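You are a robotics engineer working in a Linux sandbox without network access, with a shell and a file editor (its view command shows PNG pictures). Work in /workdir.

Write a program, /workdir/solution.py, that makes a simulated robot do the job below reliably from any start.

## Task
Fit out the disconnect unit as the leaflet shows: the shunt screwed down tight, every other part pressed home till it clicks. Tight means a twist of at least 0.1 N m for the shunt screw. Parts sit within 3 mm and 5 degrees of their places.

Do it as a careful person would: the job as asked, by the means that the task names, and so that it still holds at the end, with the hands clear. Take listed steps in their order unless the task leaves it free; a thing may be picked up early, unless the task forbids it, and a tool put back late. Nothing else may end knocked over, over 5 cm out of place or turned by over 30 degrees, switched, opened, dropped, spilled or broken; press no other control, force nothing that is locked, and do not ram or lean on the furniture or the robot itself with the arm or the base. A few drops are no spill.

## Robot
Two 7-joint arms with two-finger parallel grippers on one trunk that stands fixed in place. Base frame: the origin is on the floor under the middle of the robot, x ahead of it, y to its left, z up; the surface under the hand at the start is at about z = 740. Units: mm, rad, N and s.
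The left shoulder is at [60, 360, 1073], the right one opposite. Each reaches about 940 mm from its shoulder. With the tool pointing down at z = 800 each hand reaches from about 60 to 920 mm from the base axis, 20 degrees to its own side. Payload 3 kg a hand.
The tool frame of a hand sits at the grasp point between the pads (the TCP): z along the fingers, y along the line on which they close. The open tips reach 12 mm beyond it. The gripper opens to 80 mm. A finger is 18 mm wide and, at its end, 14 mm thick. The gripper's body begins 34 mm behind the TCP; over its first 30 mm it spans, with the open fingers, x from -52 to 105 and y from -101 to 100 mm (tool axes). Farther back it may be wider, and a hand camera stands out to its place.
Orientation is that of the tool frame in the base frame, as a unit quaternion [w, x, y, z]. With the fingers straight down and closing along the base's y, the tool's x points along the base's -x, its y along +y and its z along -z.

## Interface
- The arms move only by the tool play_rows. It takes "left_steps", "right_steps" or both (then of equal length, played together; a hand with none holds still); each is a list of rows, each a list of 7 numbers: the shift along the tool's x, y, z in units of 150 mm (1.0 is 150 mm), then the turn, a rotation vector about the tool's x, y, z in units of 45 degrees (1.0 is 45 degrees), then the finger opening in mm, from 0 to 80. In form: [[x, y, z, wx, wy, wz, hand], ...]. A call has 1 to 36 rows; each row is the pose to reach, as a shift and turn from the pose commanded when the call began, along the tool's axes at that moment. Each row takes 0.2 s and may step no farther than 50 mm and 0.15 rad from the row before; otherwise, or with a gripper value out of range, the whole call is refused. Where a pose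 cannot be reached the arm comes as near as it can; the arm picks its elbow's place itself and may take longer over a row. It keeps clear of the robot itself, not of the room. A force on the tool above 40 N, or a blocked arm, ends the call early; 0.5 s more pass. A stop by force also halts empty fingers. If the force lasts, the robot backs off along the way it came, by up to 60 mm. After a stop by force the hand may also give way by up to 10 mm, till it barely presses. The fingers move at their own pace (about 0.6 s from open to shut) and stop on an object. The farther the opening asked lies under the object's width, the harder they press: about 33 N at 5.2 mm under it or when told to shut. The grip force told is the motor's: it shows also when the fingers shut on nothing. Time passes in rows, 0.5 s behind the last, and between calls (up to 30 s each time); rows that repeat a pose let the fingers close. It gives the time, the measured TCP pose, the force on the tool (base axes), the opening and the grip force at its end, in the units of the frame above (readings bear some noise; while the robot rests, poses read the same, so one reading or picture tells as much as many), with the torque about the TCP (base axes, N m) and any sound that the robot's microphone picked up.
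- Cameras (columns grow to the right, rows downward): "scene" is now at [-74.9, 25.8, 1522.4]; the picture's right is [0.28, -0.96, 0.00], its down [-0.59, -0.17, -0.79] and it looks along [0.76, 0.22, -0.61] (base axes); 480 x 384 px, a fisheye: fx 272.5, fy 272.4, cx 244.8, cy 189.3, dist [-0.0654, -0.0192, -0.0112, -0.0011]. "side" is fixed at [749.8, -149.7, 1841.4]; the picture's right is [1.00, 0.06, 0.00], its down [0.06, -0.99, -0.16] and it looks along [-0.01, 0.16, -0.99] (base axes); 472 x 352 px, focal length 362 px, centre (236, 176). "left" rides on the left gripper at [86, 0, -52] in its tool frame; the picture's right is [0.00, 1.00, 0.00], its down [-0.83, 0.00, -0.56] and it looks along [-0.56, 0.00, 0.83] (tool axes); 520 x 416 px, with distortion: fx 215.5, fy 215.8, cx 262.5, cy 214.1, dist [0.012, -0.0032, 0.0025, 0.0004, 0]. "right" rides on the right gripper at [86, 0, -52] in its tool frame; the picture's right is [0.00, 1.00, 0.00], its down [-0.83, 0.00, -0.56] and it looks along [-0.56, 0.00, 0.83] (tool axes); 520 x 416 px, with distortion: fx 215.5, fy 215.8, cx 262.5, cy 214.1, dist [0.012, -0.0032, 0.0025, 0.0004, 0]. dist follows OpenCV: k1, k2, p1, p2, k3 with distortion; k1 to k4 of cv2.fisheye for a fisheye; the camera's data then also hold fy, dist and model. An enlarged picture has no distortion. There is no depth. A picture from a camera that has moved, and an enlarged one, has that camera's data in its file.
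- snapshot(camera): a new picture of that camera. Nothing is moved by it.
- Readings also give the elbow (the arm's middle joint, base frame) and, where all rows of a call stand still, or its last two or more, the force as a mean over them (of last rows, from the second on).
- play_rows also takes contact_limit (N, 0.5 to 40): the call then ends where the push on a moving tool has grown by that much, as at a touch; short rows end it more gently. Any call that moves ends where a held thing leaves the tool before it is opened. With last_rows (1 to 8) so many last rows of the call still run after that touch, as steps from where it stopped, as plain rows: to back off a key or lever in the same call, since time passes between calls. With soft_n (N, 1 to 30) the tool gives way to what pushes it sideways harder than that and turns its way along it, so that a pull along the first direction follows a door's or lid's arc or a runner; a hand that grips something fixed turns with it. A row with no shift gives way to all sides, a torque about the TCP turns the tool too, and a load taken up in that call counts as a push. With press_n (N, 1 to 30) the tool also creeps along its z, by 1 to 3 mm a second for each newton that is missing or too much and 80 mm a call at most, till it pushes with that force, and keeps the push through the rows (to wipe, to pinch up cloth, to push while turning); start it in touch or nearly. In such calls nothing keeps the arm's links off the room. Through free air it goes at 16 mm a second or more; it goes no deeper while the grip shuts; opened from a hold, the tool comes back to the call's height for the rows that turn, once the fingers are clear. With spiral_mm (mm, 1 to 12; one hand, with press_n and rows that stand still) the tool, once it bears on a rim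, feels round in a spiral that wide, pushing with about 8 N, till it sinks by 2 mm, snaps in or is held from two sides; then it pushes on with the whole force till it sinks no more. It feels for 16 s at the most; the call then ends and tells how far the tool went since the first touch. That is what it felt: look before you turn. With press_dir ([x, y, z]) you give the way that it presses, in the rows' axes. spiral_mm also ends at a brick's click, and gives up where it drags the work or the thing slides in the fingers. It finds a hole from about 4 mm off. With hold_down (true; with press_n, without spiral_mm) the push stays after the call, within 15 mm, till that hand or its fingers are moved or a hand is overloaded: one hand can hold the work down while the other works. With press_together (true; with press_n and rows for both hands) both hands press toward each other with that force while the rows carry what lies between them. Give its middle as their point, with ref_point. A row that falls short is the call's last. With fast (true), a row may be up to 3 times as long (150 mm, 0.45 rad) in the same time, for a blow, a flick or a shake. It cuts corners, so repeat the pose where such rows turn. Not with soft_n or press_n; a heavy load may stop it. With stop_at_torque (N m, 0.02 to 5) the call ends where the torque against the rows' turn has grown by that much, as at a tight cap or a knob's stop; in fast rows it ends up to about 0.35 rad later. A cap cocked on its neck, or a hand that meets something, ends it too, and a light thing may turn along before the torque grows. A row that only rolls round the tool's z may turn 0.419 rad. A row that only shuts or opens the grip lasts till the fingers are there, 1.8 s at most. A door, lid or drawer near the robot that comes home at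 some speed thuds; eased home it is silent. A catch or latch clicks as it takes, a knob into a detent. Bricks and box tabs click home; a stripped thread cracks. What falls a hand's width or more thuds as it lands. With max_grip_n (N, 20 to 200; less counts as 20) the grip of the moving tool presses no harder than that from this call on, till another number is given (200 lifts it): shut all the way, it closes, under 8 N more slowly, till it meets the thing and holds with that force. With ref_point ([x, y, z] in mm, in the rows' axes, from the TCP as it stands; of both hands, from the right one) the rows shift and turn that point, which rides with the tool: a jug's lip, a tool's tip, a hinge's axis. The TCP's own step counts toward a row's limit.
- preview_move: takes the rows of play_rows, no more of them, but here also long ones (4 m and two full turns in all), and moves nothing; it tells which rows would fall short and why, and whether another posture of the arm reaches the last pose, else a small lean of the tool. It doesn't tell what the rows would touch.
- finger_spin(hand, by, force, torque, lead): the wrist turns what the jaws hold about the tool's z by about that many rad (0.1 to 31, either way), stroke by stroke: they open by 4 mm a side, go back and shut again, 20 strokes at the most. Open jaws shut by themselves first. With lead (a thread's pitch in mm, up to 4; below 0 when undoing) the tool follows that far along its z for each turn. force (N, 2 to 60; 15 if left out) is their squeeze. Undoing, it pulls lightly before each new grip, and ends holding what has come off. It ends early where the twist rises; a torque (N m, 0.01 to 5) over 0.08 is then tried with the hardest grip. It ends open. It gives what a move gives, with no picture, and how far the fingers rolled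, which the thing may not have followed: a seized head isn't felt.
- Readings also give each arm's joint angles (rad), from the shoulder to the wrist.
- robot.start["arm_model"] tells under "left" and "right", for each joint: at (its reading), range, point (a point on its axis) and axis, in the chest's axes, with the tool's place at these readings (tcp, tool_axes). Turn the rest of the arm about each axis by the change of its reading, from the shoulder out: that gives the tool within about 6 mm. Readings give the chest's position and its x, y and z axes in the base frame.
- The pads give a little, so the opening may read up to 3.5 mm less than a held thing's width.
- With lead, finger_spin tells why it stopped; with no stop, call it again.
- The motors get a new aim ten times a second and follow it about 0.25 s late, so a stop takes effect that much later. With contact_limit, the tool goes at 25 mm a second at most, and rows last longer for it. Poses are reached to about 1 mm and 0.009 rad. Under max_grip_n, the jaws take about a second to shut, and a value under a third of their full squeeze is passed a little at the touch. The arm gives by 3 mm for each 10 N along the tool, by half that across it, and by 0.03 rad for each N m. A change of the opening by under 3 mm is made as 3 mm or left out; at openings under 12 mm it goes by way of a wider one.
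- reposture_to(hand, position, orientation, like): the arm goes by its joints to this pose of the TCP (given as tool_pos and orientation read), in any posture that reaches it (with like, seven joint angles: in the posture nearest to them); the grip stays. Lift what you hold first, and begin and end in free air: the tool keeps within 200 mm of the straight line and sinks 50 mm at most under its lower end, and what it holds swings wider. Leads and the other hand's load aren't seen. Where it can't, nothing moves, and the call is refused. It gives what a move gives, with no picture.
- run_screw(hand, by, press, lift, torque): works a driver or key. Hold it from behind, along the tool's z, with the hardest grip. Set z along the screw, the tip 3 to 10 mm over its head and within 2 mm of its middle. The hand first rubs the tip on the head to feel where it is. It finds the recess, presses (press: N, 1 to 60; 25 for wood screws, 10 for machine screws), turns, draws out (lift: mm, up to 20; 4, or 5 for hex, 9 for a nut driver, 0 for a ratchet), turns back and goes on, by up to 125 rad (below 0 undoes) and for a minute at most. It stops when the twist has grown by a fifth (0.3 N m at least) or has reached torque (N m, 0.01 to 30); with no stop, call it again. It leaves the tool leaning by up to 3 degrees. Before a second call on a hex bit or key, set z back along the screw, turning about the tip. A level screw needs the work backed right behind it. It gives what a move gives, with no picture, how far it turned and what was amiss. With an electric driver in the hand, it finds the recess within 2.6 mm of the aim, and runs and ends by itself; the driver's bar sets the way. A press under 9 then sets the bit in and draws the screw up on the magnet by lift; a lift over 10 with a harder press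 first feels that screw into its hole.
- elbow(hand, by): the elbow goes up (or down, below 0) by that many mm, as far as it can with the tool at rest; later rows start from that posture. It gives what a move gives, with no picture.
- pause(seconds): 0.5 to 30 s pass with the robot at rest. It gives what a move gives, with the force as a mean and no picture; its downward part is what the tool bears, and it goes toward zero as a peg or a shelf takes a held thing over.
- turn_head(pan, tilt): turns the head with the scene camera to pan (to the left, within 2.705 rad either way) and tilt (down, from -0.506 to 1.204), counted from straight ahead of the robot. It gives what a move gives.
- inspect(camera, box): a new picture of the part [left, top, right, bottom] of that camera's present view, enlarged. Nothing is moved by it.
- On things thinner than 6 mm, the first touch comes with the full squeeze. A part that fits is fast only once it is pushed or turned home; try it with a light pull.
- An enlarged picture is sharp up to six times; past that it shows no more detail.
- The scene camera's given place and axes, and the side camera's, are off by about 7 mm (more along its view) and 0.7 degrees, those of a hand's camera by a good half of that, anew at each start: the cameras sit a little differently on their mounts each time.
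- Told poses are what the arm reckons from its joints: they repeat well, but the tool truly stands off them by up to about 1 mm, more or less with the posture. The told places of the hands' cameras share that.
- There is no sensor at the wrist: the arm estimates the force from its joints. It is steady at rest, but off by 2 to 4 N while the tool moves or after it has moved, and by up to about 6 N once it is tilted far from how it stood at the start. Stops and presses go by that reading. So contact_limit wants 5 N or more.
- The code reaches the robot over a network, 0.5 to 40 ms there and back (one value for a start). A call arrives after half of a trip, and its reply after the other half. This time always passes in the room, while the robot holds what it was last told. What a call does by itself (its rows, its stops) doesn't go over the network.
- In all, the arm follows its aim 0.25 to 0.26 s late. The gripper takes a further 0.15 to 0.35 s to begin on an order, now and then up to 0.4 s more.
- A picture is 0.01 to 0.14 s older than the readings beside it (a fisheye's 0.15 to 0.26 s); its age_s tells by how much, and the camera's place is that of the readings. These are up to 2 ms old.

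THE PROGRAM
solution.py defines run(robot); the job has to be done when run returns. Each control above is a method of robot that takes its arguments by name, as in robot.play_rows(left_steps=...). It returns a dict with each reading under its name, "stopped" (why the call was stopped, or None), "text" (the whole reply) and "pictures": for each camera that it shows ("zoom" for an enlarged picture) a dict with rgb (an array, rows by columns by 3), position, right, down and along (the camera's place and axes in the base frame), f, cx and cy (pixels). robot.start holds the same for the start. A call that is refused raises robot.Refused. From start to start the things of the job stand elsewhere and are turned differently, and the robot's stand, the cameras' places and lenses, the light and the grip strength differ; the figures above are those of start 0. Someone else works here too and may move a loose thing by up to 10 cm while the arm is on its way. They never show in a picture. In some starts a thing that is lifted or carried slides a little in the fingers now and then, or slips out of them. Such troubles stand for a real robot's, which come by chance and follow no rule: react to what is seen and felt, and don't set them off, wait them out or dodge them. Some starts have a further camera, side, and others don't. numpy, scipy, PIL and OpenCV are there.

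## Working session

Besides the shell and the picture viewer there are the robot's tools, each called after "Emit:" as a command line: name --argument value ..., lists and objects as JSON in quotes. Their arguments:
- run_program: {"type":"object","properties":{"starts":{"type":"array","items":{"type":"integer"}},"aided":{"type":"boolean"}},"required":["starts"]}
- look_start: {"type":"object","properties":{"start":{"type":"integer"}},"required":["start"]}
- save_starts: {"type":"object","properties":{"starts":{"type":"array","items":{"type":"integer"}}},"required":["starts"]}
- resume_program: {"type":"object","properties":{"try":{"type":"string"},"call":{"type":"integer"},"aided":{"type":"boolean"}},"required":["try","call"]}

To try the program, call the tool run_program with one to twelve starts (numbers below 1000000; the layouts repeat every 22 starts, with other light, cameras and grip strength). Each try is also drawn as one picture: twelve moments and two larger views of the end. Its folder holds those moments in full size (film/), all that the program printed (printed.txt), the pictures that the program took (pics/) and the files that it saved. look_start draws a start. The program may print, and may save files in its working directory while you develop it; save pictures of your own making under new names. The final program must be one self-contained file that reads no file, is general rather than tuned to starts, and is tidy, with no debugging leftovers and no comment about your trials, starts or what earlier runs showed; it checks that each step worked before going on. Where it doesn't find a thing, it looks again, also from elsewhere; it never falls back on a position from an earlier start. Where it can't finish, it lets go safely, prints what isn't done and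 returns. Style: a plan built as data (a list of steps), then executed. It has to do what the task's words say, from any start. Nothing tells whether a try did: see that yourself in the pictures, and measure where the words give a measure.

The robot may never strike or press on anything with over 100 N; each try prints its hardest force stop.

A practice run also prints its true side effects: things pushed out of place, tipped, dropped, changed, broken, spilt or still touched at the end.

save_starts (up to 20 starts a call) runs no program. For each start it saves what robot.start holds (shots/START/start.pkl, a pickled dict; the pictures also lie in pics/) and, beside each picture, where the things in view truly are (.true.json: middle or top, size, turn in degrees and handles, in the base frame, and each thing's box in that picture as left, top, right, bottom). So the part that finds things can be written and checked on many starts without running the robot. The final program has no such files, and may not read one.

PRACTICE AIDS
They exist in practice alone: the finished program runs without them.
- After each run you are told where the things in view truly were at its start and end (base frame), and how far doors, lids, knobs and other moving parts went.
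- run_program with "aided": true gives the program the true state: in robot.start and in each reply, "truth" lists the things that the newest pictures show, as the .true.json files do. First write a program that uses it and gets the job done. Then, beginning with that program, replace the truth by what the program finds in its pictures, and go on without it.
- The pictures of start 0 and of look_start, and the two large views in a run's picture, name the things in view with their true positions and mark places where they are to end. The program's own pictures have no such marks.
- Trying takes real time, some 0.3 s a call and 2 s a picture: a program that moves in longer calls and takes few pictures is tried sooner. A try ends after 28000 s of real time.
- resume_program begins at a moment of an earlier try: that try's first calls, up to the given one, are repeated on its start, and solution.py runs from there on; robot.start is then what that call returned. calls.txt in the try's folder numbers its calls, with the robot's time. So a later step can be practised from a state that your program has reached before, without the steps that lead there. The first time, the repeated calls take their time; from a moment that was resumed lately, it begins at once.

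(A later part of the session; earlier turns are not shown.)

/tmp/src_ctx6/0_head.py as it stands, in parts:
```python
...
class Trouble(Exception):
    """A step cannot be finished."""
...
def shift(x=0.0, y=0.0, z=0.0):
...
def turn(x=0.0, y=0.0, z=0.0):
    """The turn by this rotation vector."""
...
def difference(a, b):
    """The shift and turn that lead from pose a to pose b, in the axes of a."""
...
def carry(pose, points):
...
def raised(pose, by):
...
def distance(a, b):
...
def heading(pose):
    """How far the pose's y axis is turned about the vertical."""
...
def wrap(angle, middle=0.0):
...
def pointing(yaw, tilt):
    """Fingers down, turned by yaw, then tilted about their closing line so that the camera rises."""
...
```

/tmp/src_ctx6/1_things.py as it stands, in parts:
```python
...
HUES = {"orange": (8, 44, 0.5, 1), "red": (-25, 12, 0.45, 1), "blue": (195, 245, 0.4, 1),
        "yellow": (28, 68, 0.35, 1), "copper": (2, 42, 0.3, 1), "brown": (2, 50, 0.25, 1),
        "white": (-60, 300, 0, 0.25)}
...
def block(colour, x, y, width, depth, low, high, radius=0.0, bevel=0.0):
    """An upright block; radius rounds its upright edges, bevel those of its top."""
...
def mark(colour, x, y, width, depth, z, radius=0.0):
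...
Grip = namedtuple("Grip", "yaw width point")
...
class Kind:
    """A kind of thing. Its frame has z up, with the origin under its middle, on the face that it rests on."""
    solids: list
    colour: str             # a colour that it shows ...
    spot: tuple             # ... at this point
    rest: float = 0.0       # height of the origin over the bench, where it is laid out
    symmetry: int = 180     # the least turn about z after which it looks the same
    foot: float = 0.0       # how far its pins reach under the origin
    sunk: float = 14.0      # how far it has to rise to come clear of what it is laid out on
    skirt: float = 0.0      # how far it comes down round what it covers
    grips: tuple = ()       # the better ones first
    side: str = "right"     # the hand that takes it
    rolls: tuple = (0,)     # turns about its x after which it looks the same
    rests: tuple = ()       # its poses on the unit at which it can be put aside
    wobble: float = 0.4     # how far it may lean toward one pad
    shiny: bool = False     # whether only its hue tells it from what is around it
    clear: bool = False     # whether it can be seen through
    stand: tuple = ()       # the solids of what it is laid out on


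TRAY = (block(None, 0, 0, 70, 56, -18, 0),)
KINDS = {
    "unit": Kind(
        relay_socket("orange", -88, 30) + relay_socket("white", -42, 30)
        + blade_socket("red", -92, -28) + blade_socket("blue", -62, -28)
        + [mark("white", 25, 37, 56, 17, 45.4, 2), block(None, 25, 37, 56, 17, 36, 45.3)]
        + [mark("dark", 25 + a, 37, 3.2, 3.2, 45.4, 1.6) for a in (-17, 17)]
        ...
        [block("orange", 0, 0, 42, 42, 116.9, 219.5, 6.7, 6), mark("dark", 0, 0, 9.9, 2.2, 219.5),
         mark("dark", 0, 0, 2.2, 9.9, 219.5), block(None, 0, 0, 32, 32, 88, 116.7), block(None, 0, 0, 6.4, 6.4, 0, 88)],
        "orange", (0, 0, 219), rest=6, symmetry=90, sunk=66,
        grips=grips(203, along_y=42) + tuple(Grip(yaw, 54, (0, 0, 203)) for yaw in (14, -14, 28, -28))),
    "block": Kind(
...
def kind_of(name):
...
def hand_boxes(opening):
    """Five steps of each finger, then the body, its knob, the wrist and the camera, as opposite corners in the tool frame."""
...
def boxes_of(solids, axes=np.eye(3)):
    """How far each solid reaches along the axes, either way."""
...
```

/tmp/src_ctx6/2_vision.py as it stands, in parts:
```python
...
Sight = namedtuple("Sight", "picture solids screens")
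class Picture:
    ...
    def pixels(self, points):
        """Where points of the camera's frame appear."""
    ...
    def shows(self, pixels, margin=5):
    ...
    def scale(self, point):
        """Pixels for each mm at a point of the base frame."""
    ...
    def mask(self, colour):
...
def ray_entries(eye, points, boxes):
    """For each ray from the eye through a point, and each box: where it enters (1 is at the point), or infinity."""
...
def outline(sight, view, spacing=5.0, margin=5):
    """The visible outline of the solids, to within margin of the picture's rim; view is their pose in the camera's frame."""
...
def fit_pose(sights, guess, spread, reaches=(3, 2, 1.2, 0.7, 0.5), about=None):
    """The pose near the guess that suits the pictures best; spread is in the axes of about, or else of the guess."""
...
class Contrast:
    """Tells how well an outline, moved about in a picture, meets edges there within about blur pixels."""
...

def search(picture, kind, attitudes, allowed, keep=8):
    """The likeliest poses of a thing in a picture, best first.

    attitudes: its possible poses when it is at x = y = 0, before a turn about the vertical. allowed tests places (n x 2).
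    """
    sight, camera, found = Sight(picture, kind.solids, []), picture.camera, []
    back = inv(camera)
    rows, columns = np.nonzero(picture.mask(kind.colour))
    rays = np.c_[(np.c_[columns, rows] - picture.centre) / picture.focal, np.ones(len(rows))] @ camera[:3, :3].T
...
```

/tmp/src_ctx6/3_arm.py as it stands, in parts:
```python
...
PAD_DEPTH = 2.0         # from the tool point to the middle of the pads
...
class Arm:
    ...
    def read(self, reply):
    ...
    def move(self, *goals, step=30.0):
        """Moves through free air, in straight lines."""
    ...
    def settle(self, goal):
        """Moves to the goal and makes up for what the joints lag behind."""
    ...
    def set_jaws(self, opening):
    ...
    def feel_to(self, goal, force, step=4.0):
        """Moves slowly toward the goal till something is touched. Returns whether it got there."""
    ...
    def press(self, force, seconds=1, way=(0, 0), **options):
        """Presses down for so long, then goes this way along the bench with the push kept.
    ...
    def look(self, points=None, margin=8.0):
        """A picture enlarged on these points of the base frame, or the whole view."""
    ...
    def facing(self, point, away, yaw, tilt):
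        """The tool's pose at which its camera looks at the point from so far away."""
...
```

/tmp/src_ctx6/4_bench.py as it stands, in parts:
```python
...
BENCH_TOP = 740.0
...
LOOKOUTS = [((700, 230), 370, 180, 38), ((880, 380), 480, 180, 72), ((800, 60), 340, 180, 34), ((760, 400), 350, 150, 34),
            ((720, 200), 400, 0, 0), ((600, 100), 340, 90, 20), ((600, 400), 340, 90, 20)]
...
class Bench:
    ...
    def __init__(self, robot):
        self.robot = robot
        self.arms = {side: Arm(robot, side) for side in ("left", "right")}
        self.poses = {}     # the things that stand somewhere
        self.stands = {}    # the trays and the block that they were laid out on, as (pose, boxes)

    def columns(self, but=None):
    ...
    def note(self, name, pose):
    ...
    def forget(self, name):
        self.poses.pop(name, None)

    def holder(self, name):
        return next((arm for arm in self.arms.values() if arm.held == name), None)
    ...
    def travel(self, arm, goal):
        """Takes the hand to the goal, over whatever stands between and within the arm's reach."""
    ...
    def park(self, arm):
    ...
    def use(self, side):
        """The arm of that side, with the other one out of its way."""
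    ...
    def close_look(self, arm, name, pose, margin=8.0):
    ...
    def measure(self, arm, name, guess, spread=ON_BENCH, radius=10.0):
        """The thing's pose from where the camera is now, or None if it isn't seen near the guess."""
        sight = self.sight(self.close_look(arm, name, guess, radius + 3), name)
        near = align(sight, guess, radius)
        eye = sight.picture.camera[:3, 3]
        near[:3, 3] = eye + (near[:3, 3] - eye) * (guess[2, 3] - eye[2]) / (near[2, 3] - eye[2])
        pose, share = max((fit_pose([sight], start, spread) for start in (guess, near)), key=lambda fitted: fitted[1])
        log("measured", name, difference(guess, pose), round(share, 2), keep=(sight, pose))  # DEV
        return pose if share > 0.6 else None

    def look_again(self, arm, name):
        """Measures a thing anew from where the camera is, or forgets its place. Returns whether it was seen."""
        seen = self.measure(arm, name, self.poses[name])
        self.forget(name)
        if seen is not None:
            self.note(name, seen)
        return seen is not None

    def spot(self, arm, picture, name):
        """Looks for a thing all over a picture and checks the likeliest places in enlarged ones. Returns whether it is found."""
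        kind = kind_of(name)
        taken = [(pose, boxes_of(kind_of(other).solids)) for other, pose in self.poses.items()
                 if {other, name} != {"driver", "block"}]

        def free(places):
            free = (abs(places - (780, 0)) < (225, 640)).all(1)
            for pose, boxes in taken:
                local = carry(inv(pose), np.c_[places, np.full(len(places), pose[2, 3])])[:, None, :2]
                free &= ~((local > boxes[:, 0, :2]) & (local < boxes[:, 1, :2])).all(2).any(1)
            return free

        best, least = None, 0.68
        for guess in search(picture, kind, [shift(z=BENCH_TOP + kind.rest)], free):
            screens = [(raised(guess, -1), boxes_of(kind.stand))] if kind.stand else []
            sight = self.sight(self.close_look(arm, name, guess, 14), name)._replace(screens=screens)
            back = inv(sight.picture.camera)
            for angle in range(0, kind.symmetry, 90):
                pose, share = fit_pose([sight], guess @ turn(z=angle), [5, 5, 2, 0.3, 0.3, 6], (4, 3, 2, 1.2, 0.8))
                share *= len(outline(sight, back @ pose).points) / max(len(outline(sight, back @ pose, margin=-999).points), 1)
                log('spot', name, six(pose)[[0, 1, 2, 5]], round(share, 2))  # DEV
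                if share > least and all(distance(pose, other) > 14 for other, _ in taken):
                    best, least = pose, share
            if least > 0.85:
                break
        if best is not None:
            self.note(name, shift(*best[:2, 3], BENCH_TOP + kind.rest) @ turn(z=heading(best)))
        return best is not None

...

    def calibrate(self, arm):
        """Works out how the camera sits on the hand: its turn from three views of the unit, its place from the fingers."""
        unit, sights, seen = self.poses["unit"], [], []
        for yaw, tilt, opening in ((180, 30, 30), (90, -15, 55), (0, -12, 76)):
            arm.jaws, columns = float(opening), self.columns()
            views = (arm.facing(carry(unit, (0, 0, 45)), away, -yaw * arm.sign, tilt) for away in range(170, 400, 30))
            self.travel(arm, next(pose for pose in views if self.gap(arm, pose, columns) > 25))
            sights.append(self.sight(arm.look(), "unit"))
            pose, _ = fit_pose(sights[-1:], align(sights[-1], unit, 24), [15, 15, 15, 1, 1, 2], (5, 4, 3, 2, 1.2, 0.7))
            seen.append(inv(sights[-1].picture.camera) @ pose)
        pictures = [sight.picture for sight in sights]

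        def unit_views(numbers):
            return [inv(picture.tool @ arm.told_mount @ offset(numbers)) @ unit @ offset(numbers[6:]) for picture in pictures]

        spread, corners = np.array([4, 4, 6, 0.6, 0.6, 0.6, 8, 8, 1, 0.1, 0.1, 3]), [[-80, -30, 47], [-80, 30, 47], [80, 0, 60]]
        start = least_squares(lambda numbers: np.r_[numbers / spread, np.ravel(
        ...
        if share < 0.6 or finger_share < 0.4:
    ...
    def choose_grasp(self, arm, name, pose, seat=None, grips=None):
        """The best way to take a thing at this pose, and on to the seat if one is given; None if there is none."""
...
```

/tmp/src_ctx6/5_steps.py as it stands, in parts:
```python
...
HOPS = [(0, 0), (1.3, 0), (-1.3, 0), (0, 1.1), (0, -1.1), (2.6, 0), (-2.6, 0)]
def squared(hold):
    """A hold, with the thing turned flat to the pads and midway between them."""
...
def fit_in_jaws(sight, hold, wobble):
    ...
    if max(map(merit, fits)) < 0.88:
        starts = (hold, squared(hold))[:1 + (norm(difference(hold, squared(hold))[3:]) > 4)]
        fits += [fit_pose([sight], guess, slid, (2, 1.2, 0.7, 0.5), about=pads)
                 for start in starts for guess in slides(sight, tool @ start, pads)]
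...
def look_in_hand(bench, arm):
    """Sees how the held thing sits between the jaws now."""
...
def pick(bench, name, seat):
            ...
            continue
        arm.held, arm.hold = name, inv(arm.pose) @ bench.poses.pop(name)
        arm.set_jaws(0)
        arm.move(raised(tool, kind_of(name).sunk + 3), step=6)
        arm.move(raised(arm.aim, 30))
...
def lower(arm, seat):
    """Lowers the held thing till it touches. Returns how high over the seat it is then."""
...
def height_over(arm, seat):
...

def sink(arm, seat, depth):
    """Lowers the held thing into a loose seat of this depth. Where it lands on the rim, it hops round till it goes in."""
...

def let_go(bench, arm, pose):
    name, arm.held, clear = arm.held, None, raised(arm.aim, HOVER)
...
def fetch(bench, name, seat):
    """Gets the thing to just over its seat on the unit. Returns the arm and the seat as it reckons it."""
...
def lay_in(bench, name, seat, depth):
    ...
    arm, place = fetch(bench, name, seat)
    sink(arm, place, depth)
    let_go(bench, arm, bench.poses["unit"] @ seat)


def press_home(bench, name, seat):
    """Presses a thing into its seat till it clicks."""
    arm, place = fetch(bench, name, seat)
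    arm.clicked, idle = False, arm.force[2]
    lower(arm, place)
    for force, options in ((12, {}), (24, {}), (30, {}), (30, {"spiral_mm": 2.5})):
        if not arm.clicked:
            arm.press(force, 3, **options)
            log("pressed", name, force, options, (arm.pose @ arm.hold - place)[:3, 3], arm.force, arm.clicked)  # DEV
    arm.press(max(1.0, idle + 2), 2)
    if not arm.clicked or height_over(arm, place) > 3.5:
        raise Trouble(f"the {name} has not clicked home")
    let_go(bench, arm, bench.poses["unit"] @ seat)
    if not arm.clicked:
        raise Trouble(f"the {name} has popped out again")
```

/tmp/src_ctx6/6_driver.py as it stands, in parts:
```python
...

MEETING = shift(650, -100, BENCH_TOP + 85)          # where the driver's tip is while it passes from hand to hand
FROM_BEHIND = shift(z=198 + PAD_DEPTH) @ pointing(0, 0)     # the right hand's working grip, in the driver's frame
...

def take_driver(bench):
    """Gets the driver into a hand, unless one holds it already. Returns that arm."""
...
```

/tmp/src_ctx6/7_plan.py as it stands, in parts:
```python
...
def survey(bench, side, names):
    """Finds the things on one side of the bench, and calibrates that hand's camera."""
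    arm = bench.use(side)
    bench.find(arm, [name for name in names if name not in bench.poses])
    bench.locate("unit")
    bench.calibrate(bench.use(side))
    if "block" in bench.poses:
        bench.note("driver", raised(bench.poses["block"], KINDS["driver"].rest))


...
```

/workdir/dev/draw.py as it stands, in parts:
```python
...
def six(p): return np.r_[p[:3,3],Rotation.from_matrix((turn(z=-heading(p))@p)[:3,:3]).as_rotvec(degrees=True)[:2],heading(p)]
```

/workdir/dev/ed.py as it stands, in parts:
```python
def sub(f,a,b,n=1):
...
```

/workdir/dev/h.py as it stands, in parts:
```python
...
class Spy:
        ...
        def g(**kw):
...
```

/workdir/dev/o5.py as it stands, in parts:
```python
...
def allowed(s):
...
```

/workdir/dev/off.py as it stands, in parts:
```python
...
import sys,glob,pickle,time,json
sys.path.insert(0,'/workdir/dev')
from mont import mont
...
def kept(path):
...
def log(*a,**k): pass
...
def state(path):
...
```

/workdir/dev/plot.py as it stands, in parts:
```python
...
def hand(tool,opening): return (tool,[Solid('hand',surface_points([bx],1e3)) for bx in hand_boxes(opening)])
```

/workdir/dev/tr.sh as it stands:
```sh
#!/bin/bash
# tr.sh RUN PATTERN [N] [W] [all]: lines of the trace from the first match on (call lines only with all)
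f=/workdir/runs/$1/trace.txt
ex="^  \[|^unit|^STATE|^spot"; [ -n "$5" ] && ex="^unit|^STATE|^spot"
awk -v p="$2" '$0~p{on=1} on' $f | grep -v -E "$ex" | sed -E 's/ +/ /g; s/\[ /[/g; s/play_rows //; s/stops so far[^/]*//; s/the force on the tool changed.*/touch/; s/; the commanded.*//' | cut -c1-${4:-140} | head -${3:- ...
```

```bash
cd /workdir && dev/tr.sh 029_start125 "== press the resistor" 30 170; dev/tr.sh 029_start130 "== press the white" 30 190 all
```

```text
== press the resistor home
measured resistor [4.73 4.21 0.53 0. -0.03 0.23] 0.98 k034
seen resistor [4.73 4.21 0.53 0. -0.03 0.23] tool [751.78 148.65 771.53 -0. -179.97 -95.52] 14
measured resistor [0.15 0.13 0.22 -0.01 -0.05 0.23] 0.98 k035
seen resistor [0.15 0.13 0.22 -0.01 -0.05 0.23] tool [751.67 148.8 771.76 0. -179.92 -95.29] 14
in hand resistor [0.04 -0.2 -0.1 -0.01 0.24 -0.06] 0.88 k036
in hand resistor [0.08 0. -0.03 0.01 0.11 -0.07] 0.95 k037
lowered [-0.05 -0.6 2.09] [-0.8 0.2 1.6]
measured resistor [0.53 0.61 0.35 0. -0.02 0.57] 0.58 k039
TROUBLE 1 no hand can get at the resistor at ['press_home', 'fetch', 'pick', 'drag'] call 351
== press the resistor home
TROUBLE 2 no hand can get at the resistor at ['press_home', 'fetch', 'pick', 'drag'] call 482
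== press the resistor home
TROUBLE 3 no hand can get at the resistor at ['press_home', 'fetch', 'pick', 'drag'] call 611
== press the resistor home
TROUBLE 4 the resistor is not to be found at ['press_home', 'fetch', 'pick', 'plan_grasp', 'locate'] call 740
== clear the hands
== press the white relay home
 [239] 385.6 r p[440.1, -420.7, 1090.0] F[1.6, -0.2, -0.5] o17.8 g0.0 
 [240] 389.4 l p[723.5, 254.7, 822.2] F[-0.2, -2.1, -2.1] o37.1 g0.1 
measured white relay [0.57 -1.58 0.13 -0.17 -0.01 -0.01] 1.0 k042
seen white relay [0.57 -1.58 0.13 -0.17 -0.01 -0.01] tool [722.28 254.87 778.04 -0. 162.17 -35.28] 28
 [242] 390.3 l p[722.1, 255.0, 803.5] F[1.0, -0.7, -0.5] o37.1 g0.1 
 [243] 392.2 l {'contact_limit': 10} p[721.2, 254.6, 777.7] F[0.4, -1.3, -0.4] o37.1 g0.0 
 [244] 393.5 l p[721.2, 254.7, 777.6] F[0.4, -0.9, -0.5] o27.6 g44.0 
 [245] 394.6 l p[721.3, 254.3, 794.3] F[-0.4, -0.8, -3.2] o27.6 g44.7 
 [246] 395.5 l p[721.0, 254.6, 824.3] F[-0.7, -0.1, -2.4] o27.6 g43.5 
in hand white relay [-0. -0.63 0.19 0.06 2.89 -0.13] 0.91 k043
 [248] 399.2 l p[799.3, -7.6, 845.0] F[-0.4, -0.6, -1.7] o27.6 g44.1 
in hand white relay [-0.04 -0.03 0.1 0.06 0.58 -0.04] 0.84 k044
 [250] 400.9 l p[799.3, -7.5, 844.9] F[-0.4, -0.6, -1.9] o27.6 g43.6 
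 [252] 401.9 l p[799.3, -8.2, 825.2] F[0.6, -2.1, -0.7] o27.6 g44.1 
 [253] 402.6 l p[798.1, -7.8, 825.2] F[0.5, -2.1, -0.9] o27.6 g44.0 
 [254] 403.3 l p[798.2, -7.8, 825.1] F[0.5, -2.1, -1.1] o27.6 g44.2 
 [255] 404.0 l p[798.7, -8.3, 825.4] F[0.0, -1.7, -0.9] o27.6 g44.2 
 [256] 405.5 l {'contact_limit': 6} p[799.4, -8.6, 820.0] F[0.1, -0.6, -0.9] o27.6 g43.6 stopped in row 5 (left hand): touch
lowered [0.91 -0.52 11.09] [0.1 -0.6 -0.9]
 [257] 409.3 l {'press_n': 12, 'press_dir': [0.52, 0.1, 0.85]} p[798.4, -8.1, 819.9] F[-0.3, 0.5, 11.7] o27.6 g43.5 
pressed white relay 12 {} [0.07 -0.06 11. ] [-0.3 0.5 11.7] False
 [258] 413.1 l {'press_n': 24, 'press_dir': [0.53, 0.1, 0.84]} p[796.1, -7.3, 811.4] F[1.9, -1.5, 9.6] o27.6 g44.0 
pressed white relay 24 {} [-2.35 0.78 2.49] [1.9 -1.5 9.6] False
 [259] 416.9 l {'press_n': 30, 'press_dir': [0.52, 0.1, 0.85]} p[796.1, -7.2, 810.2] F[1.5, 0.5, 29.3] o27.6 g43.8 
pressed white relay 30 {} [-2.15 0.69 1.31] [1.5 0.5 29.3] False
 [260] 433.6 l {'press_n': 30, 'press_dir': [0.53, 0.11, 0.84], 'spiral_mm': 2.5} p[796.9, -6.8, 809.1] F[12.7, -7.4, 4.1] o27.6 g43.7 the left tool went since the first touch: [0.8, 0.5, -1
pressed white relay 30 {'spiral_mm': 2.5} [-0.82 0.57 0.27] [12.7 -7.4 4.1] False
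 [261] 436.3 l {'press_n': np.float64(1.1), 'press_dir': [0.56, 0.13, 0.82]} p[796.8, -6.9, 809.1] F[12.0, -6.9, -2.5] o27.6 g43.9 
TROUBLE 1 the white relay has not clicked home at ['press_home'] call 261
```

```bash
cd /workdir && python3 dev/mont.py view/a.png 3 0.6 runs/029_start124/k016.jpg runs/029_start124/k017.jpg runs/029_start124/k018.jpg runs/029_start124/k019.jpg runs/029_start124/k021.jpg runs/029_start124/k022.jpg; dev/tr.sh 029_start130 "TROUBLE 1" 22 220 all; grep -c . runs/029_start130/trace.txt
```

```text
TROUBLE 1 the white relay has not clicked home at ['press_home'] call 261
 [262] 437.4 l p[796.8, -6.9, 809.1] F[12.1, -7.1, -2.6] o27.6 g44.8 
 [263] 438.9 l p[796.0, -6.5, 809.5] F[3.2, -2.6, -2.9] o27.6 g44.0 / stopped in row 5 (left hand): the force on the tool passed its limit at 44 N (the readings are from after the stop)
 [264] 440.0 r p[440.5, -420.4, 1089.6] F[0.7, -1.7, -0.2] o17.8 g0.0 
== press the white relay home
in hand white relay [-0.95 -0.16 -0.86 0.75 -1.82 -0.61] 0.86 k046
 [266] 442.2 l p[797.5, -7.2, 844.1] F[-0.2, -1.6, -2.1] o27.6 g44.3 
in hand white relay [0.38 0.06 -0.89 0.06 -6.06 -0.08] 0.88 k047
 [268] 443.8 l p[797.5, -7.1, 843.7] F[-0.2, -1.5, -2.0] o27.6 g43.8 
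 [270] 444.8 l p[798.2, -7.5, 823.0] F[-1.4, -1.4, -0.7] o27.6 g44.0 
 [271] 445.5 l p[798.1, -8.0, 822.9] F[-1.6, -1.7, -0.9] o27.6 g44.4 
 [272] 446.2 l p[799.0, -8.3, 823.1] F[-1.9, -1.6, -1.5] o27.6 g43.8 
 [273] 446.9 l p[799.0, -8.3, 823.2] F[-2.0, -1.7, -1.4] o27.6 g44.1 
 [274] 448.7 l {'contact_limit': 6} p[798.9, -8.0, 815.0] F[1.1, -1.2, -2.3] o27.6 g43.8 / stopped in row 6 (left hand): touch
lowered [0.22 -0.17 7.94] [1.1 -1.2 -2.3]
 [275] 452.4 l {'press_n': 12, 'press_dir': [0.41, 0.07, 0.91]} p[798.6, -7.9, 813.5] F[0.4, -1.1, 11.3] o27.6 g44.2 
pressed white relay 12 {} [0.07 -0.14 6.45] [0.4 -1.1 11.3] False
 [276] 456.1 l {'press_n': 24, 'press_dir': [0.42, 0.07, 0.91]} p[797.7, -7.8, 808.1] F[1.3, -2.5, 23.4] o27.6 g43.8 heard: snap / 
pressed white relay 24 {} [-0.58 -0.11 1.07] [1.3 -2.5 23.4] True
 [277] 458.8 l {'press_n': 1.0, 'press_dir': [0.43, 0.08, 0.9]} p[797.9, -7.8, 808.3] F[4.7, -6.0, -1.5] o27.6 g44.0 
 [278] 460.6 l p[797.9, -7.8, 808.2] F[0.2, -1.6, 0.3] o32.5 g0.0 
 [279] 461.7 l p[798.3, -7.2, 829.3] F[-0.1, -1.3, -3.1] o32.5 g0.0 
524
```

View /workdir/view/a.png

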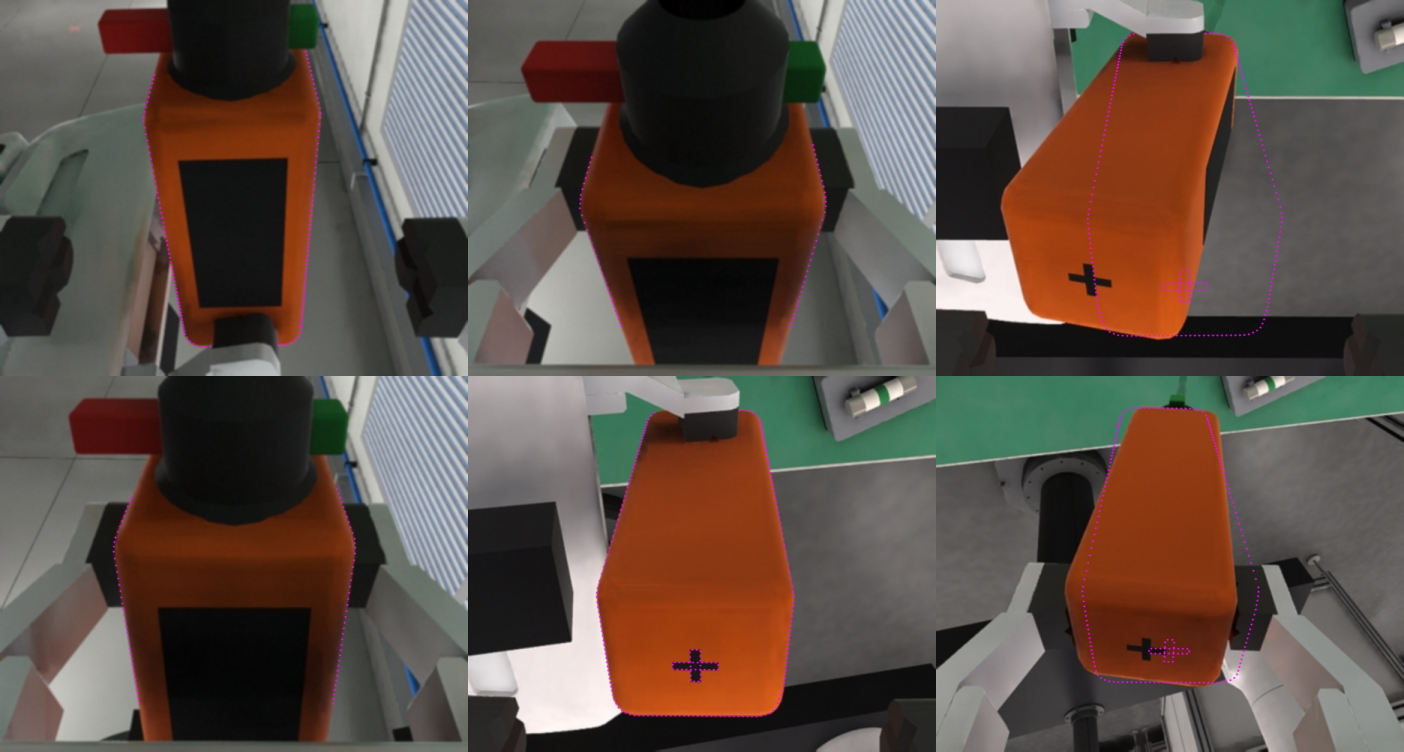

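```bash
cd /workdir && python3 dev/mont.py view/a.png 4 0.45 runs/029_start125/k039.jpg runs/029_start130/k043.jpg runs/029_start130/k044.jpg runs/029_start130/k047.jpg; python3 - <<'E'
import glob,re,collections
S=collections.defaultdict(list)
for r in sorted(glob.glob('/workdir/runs/02[4579]_start*')):
    try: L=open(r+'/trace.txt').read().split('\n')
    except: continue
    low=None
    for l in L:
        m=re.match(r'lowered \[(.*?)\]',l)
        if m: low=float(m.group(1).split()[2])
        m=re.match(r'pressed (.*?) (\d+) \{.*?\} \[(.*?)\] \[(.*?)\] (\w+)',l)
        if m:
            h=float(m.group(3).split()[2])
            if m.group(2)=='12': S[m.group(1)].append('%.1f>%.1f%s'%(low,h,'*' if m.group(5)=='True' else ''))
            else: S[m.group(1)][-1]+='>%.1f%s'%(h,'*' if m.group(5)=='True' else '')
for k,v in S.items(): print(k,' '.join(v))
E
```

```text
resistor 8.6>7.8>1.4 7.7>5.9>1.3 6.8>6.1>0.8 7.2>5.3>0.7 6.5>6.4>1.0 7.8>1.1 6.3>6.3>0.5 5.8>1.3 7.2>5.3>0.5 5.9>5.1>0.8 7.4>5.0>0.6 6.8>6.4>1.2 6.5>4.4>-0.3 6.9>6.5>0.2 9.1>8.4>1.5* 7.6>6.8>0.3* 7.6>7.4>1.2*
cartridge fuse 9.5>8.7>3.8 9.0>8.7>3.8 10.7>10.6>2.2 5.8>0.7 5.9>5.0>1.0 6.4>1.3 6.6>5.9>0.7 4.8>1.6 5.8>5.0>0.4 6.5>5.2>0.6 6.0>5.0>0.3 5.2>0.6 11.1>3.2>-0.0 5.8>4.8>0.6 10.5>4.3>-0.1* 10.7>5.6>-0.2* 11.0>1.8>0.4*
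white relay 10.3>6.2>1.2 7.6>6.8>1.9 7.3>6.7>1.7 6.4>5.5>1.0 8.2>5.2>0.3 7.1>5.0>0.5 5.6>5.0>0.0 6.5>5.0>0.2 6.6>6.1>0.3 7.9>6.6>1.8 7.1>5.9>1.4 6.2>5.7>0.2 5.4>5.1>-0.2 6.3>5.8>-0.1 10.4>5.7>1.2* 7.0>4.9>-0.2* 11.1>11.0>2.5>1.3>0.3 7.9>6.5>1.1*
orange relay 6.7>6.3>1.1 7.5>6.7>1.1 6.4>6.3>0.7 5.7>5.3>-0.2 5.9>5.1>0.0 5.4>4.9>-0.6 5.3>4.3>-0.5 6.0>4.6>-0.7 7.3>6.3>0.3 6.0>5.5>0.2 7.0>5.8>0.2 7.1>5.8>0.7 5.4>4.8>-0.5 5.5>5.4>0.1 7.4>5.1>0.3* 6.2>5.8>0.2* 6.8>5.1>0.4*
blue fuse 7.2>7.1>1.9 8.7>6.8>1.1 9.4>7.2>1.4 7.1>7.0>1.3 8.6>6.8>1.2 7.3>6.4>0.9 6.8>6.2>0.8 8.4>6.0>0.5 8.7>5.8>0.2 7.6>5.1>-0.1 6.4>6.3>1.0 6.1>5.9>0.7 6.4>6.1>0.6 8.9>5.8>0.3 8.3>6.1>1.3* 6.9>6.0>-0.3* 9.0>6.0>1.0*
red fuse 7.8>7.7>2.0 8.8>7.2>1.6 7.4>7.3>1.9 7.0>6.5>0.8 7.2>6.5>0.7 7.4>5.8>0.5 8.1>5.4>0.3 7.4>5.9>0.7 8.2>6.0>0.7 8.2>6.3>1.0 7.5>6.6>0.8 6.7>5.9>0.7 6.0>5.9>0.4 6.4>5.9>0.4 7.3>5.8>0.8* 8.4>5.9>0.7* 8.3>6.3>1.2*
cover 2.2>1.8>0.5 2.4>2.3>1.1 1.6>1.4>0.1 2.8>2.0>0.8 1.9>1.6>0.4 3.9>2.7>1.9 1.6>1.6>0.5 1.3>1.2>0.1 2.6>2.4>1.2 2.1>2.0>0.9 2.5>2.2>1.1 3.0>2.9>1.6 1.4>1.0>-0.1 2.0>1.9>0.7 2.1>1.7>0.8* 2.3>2.0>0.9* 2.2>1.6>0.7*
service plug 15.3>9.5>3.2 16.6>9.8>3.7 16.1>9.3>3.6 13.0>12.2>0.4 12.4>5.8>-0.3 13.5>5.5>0.1 13.5>13.1>-0.5 16.3>4.7>-0.3 17.8>6.4>0.6 12.3>11.9>-0.4 13.3>13.1>0.4 12.8>5.3>-0.5 12.5>11.6>-1.1 12.4>6.6>0.3 12.8>6.2>0.6* 13.4>6.6>0.3* 14.1>6.7>0.8*
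```

View /workdir/view/a.png

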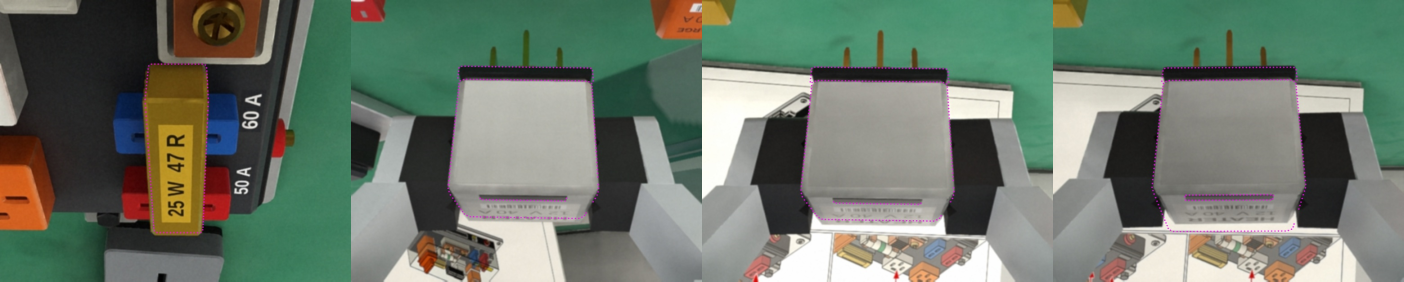

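```bash
cd /workdir && cat > /tmp/e1.py <<'E'
import sys; sys.path.insert(0,'/workdir/dev')
from ed import sub
# driver model
sub('1_things.py','''         mark("dark", 0, 0, 2.2, 9.9, 219.5), block(None, 0, 0, 32, 32, 88, 116.7), block(None, 0, 0, 6.4, 6.4, 0, 88)],
        "orange", (0, 0, 219), rest=6, symmetry=90, sunk=66,
        grips=grips(203, along_y=42) + tuple(Grip(yaw, 54, (0, 0, 203)) for yaw in (14, -14, 28, -28))),''',
'''         mark("dark", 0, 0, 2.2, 9.9, 219.5), block(None, 0, 0, 32, 32, 88, 116.7), block(None, 0, 0, 10, 74, 97, 107),
         block(None, 0, 0, 6.4, 6.4, 0, 88)],
        "orange", (0, 0, 219), rest=6, sunk=66, base="block",
        grips=grips(203, along_x=42) + tuple(Grip(yaw, 54, (0, 0, 203)) for yaw in (76, 104, 62, 118))),''')
sub('1_things.py','''    stand: tuple = ()       # the solids of what it is laid out on
''','''    stand: tuple = ()       # the solids of what it is laid out on
    base: str = ""          # the thing that it stands in, and by which it is found
''')
# finding
sub('4_bench.py','return pose if share > 0.6 else None','return pose if share > 0.5 else None')
s=open('/workdir/src/4_bench.py').read()
a=s.index('    def spot(self'); b=s.index('    def calibrate(')
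s=s[:a]+'''    def spot(self, arm, picture, name, heights):
        """Looks all over a picture for a thing that stands at one of the heights. Returns whether it is found."""
        kind = kind_of(name)
        taken = [(pose, boxes_of(kind_of(other).solids)) for other, pose in self.poses.items()]

        def free(places, height):
            free = (abs(places - (780, 0)) < (225, 640)).all(1)
            for pose, boxes in taken:
                local = carry(inv(pose), np.c_[places, np.full(len(places), height + 3)])[:, None]
                free &= ~((local > boxes[:, 0] - (0, 0, np.inf)) & (local < boxes[:, 1])).all(2).any(1)
            return free

        best, least = None, 0.68
        for guess in search(picture, kind, heights, free):
            screens = [(raised(guess, -1), boxes_of(kind.stand))] if kind.stand else []
            sight = self.sight(self.close_look(arm, name, guess, 14), name)._replace(screens=screens)
            back = inv(sight.picture.camera)
            for angle in range(0, kind.symmetry, 90):
                pose, share = fit_pose([sight], guess @ turn(z=angle), [5, 5, 2, 0.3, 0.3, 6], (4, 3, 2, 1.2, 0.8))
                share *= len(outline(sight, back @ pose).points) / max(len(outline(sight, back @ pose, margin=-999).points), 1)
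                log('spot', name, six(pose)[[0, 1, 2, 5]], round(share, 2))  # DEV
                if share > least and all(distance(pose, other) > 14 for other, _ in taken):
                    best, least = pose, share
            if least > 0.85:
                break
        if best is not None:
            self.note(name, shift(*best[:2, 3], min(heights, key=lambda z: abs(z - best[2, 3]))) @ turn(z=heading(best)))
        return best is not None

    def find(self, arm, names):
        """Looks for the things from one lookout after another."""
        for (x, y), away, yaw, tilt in LOOKOUTS:
            names = [name for name in names if name not in self.poses]
            if names:
                arm.jaws = arm.jaws if arm.held else 80.0
                self.travel(arm, arm.facing((x, y * arm.sign, BENCH_TOP), away, -yaw * arm.sign, tilt))
                picture = arm.look()
                for name in names:
                    self.spot(arm, picture, name, self.heights(name))

    def heights(self, name):
        """The heights at which a thing may stand: as laid out or, once it has been handled, also on the bench or the unit."""
        kind = kind_of(name)
        others = [kind.foot] + [rest[2, 3] for rest in kind.rests] if name in self.handled else []
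        return [BENCH_TOP + height for height in {kind.rest, *others}]

    def locate(self, name):
        """Where the thing is; both hands look for it if that isn't known."""
        kind = kind_of(name)
        if name not in self.poses and kind.base:
            self.note(name, raised(self.locate(kind.base), kind.rest))
        for side in sorted(self.arms, key=lambda side: side != kind.side):
            if name not in self.poses:
                self.find(self.use(side), [name])
        if name not in self.poses:
            raise Trouble(f"the {name} is not to be found")
        return self.poses[name]

'''+s[b:]
open('/workdir/src/4_bench.py','w').write(s)
sub('4_bench.py','''        self.stands = {}    # the trays and the block that they were laid out on, as (pose, boxes)
''','''        self.stands = {}    # the trays that they were laid out on, as (pose, boxes)
        self.handled = set()    # the things that have been picked up
''')
sub('4_bench.py','''        self.poses.pop(name, None)

    def holder''','''        for lost in (name, kind_of(name).base):
            self.poses.pop(lost, None)

    def holder''')
sub('4_bench.py','''        self.forget(name)
        if seen is not None:
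            self.note(name, seen)
''','''        if seen is None:
            self.forget(name)
        else:
            self.note(name, seen)
''')
s=open('/workdir/src/2_vision.py').read()
a=s.index('def search(')
s=s[:a]+'''def search(picture, kind, heights, allowed, keep=8):
    """The likeliest poses in a picture of a thing that stands upright at one of the heights, best first.

    allowed(places, height) tells at which places (n x 2) it may stand.
    """
    sight, camera, found = Sight(picture, kind.solids, []), picture.camera, []
    back, eye, in_tool = inv(camera), camera[:3, 3], inv(picture.tool)
    rows, columns = np.nonzero(picture.mask(kind.colour))
    rays = np.c_[(np.c_[columns, rows] - picture.centre) / picture.focal, np.ones(len(rows))] @ camera[:3, :3].T
    behind_hand = ray_entries(carry(in_tool, eye), carry(in_tool, eye + rays), hand_boxes(picture.opening)[:-1])
    rays, contrast = rays[(rays[:, 2] < -0.3) & np.isinf(behind_hand).all(1)], None
    radius = max(norm(solid.corners[:, :2], axis=1).max() for solid in kind.solids if solid.colour)
    for height in heights:
        level = height + kind.spot[2]
        seeds = np.unique(np.rint((eye + rays * (level - eye[2]) / rays[:, 2:])[:, :2] / 2), axis=0) * 2
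        seeds = seeds[allowed(seeds, height)]
        tiles = np.unique(seeds // 50, axis=0, return_inverse=True)[1].ravel()
        for tile in range(tiles.max() + 1 if len(seeds) else 0):
            places = np.c_[seeds[tiles == tile], np.full((tiles == tile).sum(), level)]
            middle = places.mean(0)
            contrast = contrast or Contrast(picture, max(1.0, 1.3 * picture.scale(middle)))
            moves = picture.pixels(carry(back, places)) - picture.pixels(carry(back, middle))
            for yaw in np.arange(0, kind.symmetry, min(10, np.degrees(3.5 / radius))) if len(places) > 3 else ():
                about_spot = turn(z=yaw) @ shift(*np.negative(kind.spot))
                rates = contrast.rate(outline(sight, back @ shift(*middle) @ about_spot, 3, -999), moves)
                found.append((rates.max(), shift(*places[rates.argmax()]) @ about_spot))
    best = []
    for rate, pose in sorted(found, key=lambda entry: -entry[0]):
        if len(best) < keep and rate > 0.2 and all(
                distance(pose, other) > 8 or kind.symmetry > 1 and norm(difference(other, pose)[3:]) > 25 for other in best):
            best.append(pose)
    return best


'''
open('/workdir/src/2_vision.py','w').write(s)
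sub('7_plan.py','''    arm = bench.use(side)
    bench.find(arm, [name for name in names if name not in bench.poses])
    bench.locate("unit")
    bench.calibrate(bench.use(side))
    if "block" in bench.poses:
        bench.note("driver", raised(bench.poses["block"], KINDS["driver"].rest))
''','''    bench.find(bench.use(side), names)
    bench.locate("driver")
    bench.locate("unit")
    bench.calibrate(bench.use(side))
''')
sub('5_steps.py','''        arm.held, arm.hold = name, inv(arm.pose) @ bench.poses.pop(name)
''','''        arm.held, arm.hold = name, inv(arm.pose) @ bench.poses.pop(name)
        bench.handled.add(name)
''')
sub('5_steps.py','''        starts = (hold, squared(hold))[:1 + (norm(difference(hold, squared(hold))[3:]) > 4)]
''','''        starts = (hold, squared(hold))[:1 + (norm(difference(hold, squared(hold))) > 3)]
''')
s=open('/workdir/src/5_steps.py').read()
a=s.index('def sink('); b=s.index('def let_go(')
s=s[:a]+'''def landings(arm, seat):
    """Lowers the held thing onto its seat, and then again and again a little aside. Yields its height each time."""
    for hop in HOPS:
        if any(hop):
            aside = carry(turn(z=heading(arm.aim)), (*hop, height_over(arm, seat) + 2.5))
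            arm.settle(shift(*aside) @ seat @ inv(arm.hold))
        yield lower(arm, seat)


def sink(arm, seat, depth):
    """Lowers the held thing into a loose seat of this depth. Where it lands on the rim, it hops round till it goes in."""
    for height in landings(arm, seat):
        while height > 1.5 and lower(arm, seat) < height - 2:
            height = height_over(arm, seat)
        if height_over(arm, seat) < min(depth / 2, 4):
            return
    raise Trouble(f"the {arm.held} does not sink into its place")


'''+s[b:]
a=s.index('def press_home(')
s=s[:a]+'''def press_home(bench, name, seat):
    """Presses a thing into its seat till it clicks; hard only once it is off the rim."""
    arm, place = fetch(bench, name, seat)
    arm.clicked, barely = False, max(1.0, float(arm.force[2]) + 2)
    for _ in landings(arm, place):
        arm.press(12, 3)
        log("pressed", name, 12, {}, (arm.pose @ arm.hold - place)[:3, 3], arm.force, arm.clicked)  # DEV
        if height_over(arm, place) < max(9, kind_of(name).foot - 1.5):
            break
        arm.press(barely, 2)
    else:
        raise Trouble(f"the {name} does not enter its seat")
    for force, options in ((24, {}), (30, {}), (30, {"spiral_mm": 2.5})):
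        if not arm.clicked:
            arm.press(force, 3, **options)
            log("pressed", name, force, options, (arm.pose @ arm.hold - place)[:3, 3], arm.force, arm.clicked)  # DEV
    arm.press(barely, 2)
    if not arm.clicked or height_over(arm, place) > 3.5:
        raise Trouble(f"the {name} has not clicked home")
    let_go(bench, arm, bench.poses["unit"] @ seat)
    if not arm.clicked:
        raise Trouble(f"the {name} has popped out again")


'''
open('/workdir/src/5_steps.py','w').write(s)
sub('5_steps.py','''    sink(arm, place, depth)
    let_go(bench, arm, bench.poses["unit"] @ seat)
''','''    sink(arm, place, depth)
    let_go(bench, arm, bench.poses["unit"] @ seat)
    log("check"); bench.measure(arm, name, place, radius=3)  # DEV
''')
s=open('/workdir/src/6_driver.py').read()
a=s.index('MEETING = '); b=s.index('def take_driver(')
s=s[:a]+'''# The driver's pose while it passes from hand to hand: its way bar points ahead, clear of the left hand.
MEETING = shift(650, -100, BENCH_TOP + 85) @ turn(z=-90)
FROM_ASIDE = shift(z=130) @ pointing(0, -90) @ shift(z=-PAD_DEPTH)  # the left hand's grip there, in the driver's frame
FROM_BEHIND = shift(z=198 + PAD_DEPTH) @ pointing(0, 0)             # the right hand's working grip


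def hand_over(bench, giver, taker, grip):
    """The taker grips the driver, with its tool at grip in the driver's frame; the giver lets go and draws back."""
    look_in_hand(bench, giver)
    guess, taker.jaws = giver.pose @ giver.hold, 72.0
    taker.move(guess @ grip @ shift(z=-45))
    sight = bench.sight(bench.close_look(taker, "driver", guess), "driver")
    sight.screens.append((giver.pose, hand_boxes(giver.opening)))
    seen, share = fit_pose([sight], guess, [2, 2, 2, 1, 1, 1], (5, 3, 2, 1.2, 0.7), about=giver.pose)
    log("meeting", taker.side, difference(guess, seen), round(share, 2), keep=(sight, seen))  # DEV
    if share < 0.6:
        raise Trouble(f"the driver is not seen in the {giver.side} hand")
    taker.move(seen @ grip @ shift(z=-35), step=12)
    if not taker.feel_to(seen @ grip, 12):
        taker.move(taker.aim @ shift(z=-35), step=12)
        raise Trouble(f"something is in the {taker.side} hand's way to the driver")
    taker.set_jaws(0)
    taker.held, taker.hold, giver.held = "driver", squared(inv(taker.pose) @ seen), None
    giver.set_jaws(72)
    giver.move(giver.aim @ shift(z=-45), step=15)


def regrip_driver(bench, grip):
    """The right hand gets a new grip on the driver while the left one holds it from the side."""
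    right, left = bench.arms["right"], bench.arms["left"]

    def handiest(pose, tool):
        """The half turn of the driver at which the right hand's fingers point ahead, or else its camera is to the right."""
        return max((turn(), turn(z=180)), key=lambda half: (pose @ half @ tool)[[0, 0, 1], [2, 0, 0]] @ (8, 1, -1))

    if right.held:
        meeting = MEETING @ handiest(MEETING, inv(right.hold))
        bench.travel(right, meeting @ inv(right.hold))
        left.jaws = 72.0
        bench.travel(left, shift(y=250) @ MEETING @ FROM_ASIDE)
        hand_over(bench, right, left, inv(meeting) @ MEETING @ FROM_ASIDE)
    grip = handiest(left.pose @ left.hold, grip) @ grip
    right.move(raised(right.aim, 60), raised(left.pose @ left.hold @ grip @ shift(z=-45), 60))
    hand_over(bench, left, right, grip)
    bench.park(left)
    look_in_hand(bench, right)


'''+s[b:]
open('/workdir/src/6_driver.py','w').write(s)
E
python3 /tmp/e1.py && cat > /tmp/c.py <<'E'
exec(open('/workdir/dev/off.py').read())
np.set_printoptions(precision=2,suppress=True)
print(MEETING@FROM_ASIDE); print(shift(650,-100,825)@shift(z=135)@pointing(-90,-90)@shift(z=-2))
for r in ['029_start124','029_start111','029_start125','029_start130','029_start115']:
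    b=state(r+'/state_4'); b.poses['driver']=raised(b.poses['block'],6)
    a=b.arms['right']; g=b.choose_grasp(a,'driver',b.poses['driver'])
    print(r,heading(b.poses['block']),six(b.poses['driver']@inv(g.hold)),g.width,g.cost)
E
python3 /tmp/c.py
```

```text
[[  0.   1.   0. 650.]
 [ -0.   0.  -1. -98.]
 [ -1.   0.   0. 955.]
 [  0.   0.   0.   1.]]
[[  0.   1.   0. 650.]
 [ -0.   0.  -1. -98.]
 [ -1.   0.   0. 960.]
 [  0.   0.   0.   1.]]
029_start124 125.40214914630184 [ 972.72 -373.4   949.52   -0.    105.     35.4 ] 42 10.713579446832572
029_start111 125.84120393098928 [ 947.69 -364.03  950.26    0.    129.     35.84] 42 7.5959930534062075
029_start125 90.30874635056087 [ 865.45 -432.77  950.96    0.   -168.   -179.69] 42 1.400343051500623
029_start130 91.54284608882077 [ 867.37 -427.4   950.96    0.   -168.   -178.46] 42 1.401714273432023
029_start115 90.3033675654821 [ 955.91 -357.04  950.49    0.   -138.   -179.7 ] 42 6.981197485573297
```

```bash
cd /workdir && cat > /tmp/c.py <<'E'
exec(open('/workdir/dev/off.py').read())
import collections,re
np.set_printoptions(precision=2,suppress=True)
S=collections.defaultdict(list)
for r in sorted(glob.glob('/workdir/runs/02[579]_start*')):
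    try: L=open(r+'/trace.txt').read().split('\n')
    except: continue
    for l in L:
        m=re.match(r'measured (.*?) \[.*\] ([\d.]+) (k\d+)',l)
        if m and float(m.group(2))>.5 and 'screw' not in m.group(1):
            p,d=kept(r.split('/')[-1]+'/'+m.group(3)); k=kind_of(m.group(1))
            pts=np.array(k.spot)+np.mgrid[-2:3,-2:3,0:1].reshape(3,-1).T
            px=p.pixels(carry(inv(p.camera)@d['pose'],pts)); px=px[p.shows(px)].astype(int)
            if not len(px): S[m.group(1)].append((np.nan,np.nan)); continue
            rgb=np.median(p.image[px[:,1],px[:,0]],0)
            h,s,v=cv2.cvtColor((rgb/255).astype(np.float32)[None,None],cv2.COLOR_RGB2HSV)[0,0]
            S[m.group(1)].append((wrap(h,120),s))
for k,v in S.items(): v=np.array(v); print(k,len(v),np.isnan(v[:,0]).sum(),np.nanmin(v,0),np.nanmax(v,0),HUES[kind_of(k).colour])
E
python3 /tmp/c.py
```

```text
shunt 26 0 [18.16  0.66] [25.81  0.79] (2, 42, 0.3, 1)
driver 22 0 [5.   0.22] [40.    0.94] (8, 44, 0.5, 1)
block 16 0 [22.92  0.54] [28.64  0.92] (2, 50, 0.25, 1)
resistor 25 0 [41.25  0.7 ] [50.29  0.82] (28, 68, 0.35, 1)
cartridge fuse 17 0 [35.62  0.03] [184.29   0.16] (-60, 300, 0, 0.25)
white relay 18 0 [24.37  0.02] [192.     0.18] (-60, 300, 0, 0.25)
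orange relay 18 0 [19.06  0.83] [24.89  0.96] (8, 44, 0.5, 1)
blue fuse 18 0 [214.74   0.16] [226.88   0.52] (195, 245, 0.4, 1)
red fuse 19 0 [-5.    0.21] [8.25 0.49] (-25, 12, 0.45, 1)
cover 17 0 [48.    0.04] [150.     0.95] (28, 68, 0.35, 1)
service plug 17 0 [16.84  0.75] [24.6   0.88] (8, 44, 0.5, 1)
```

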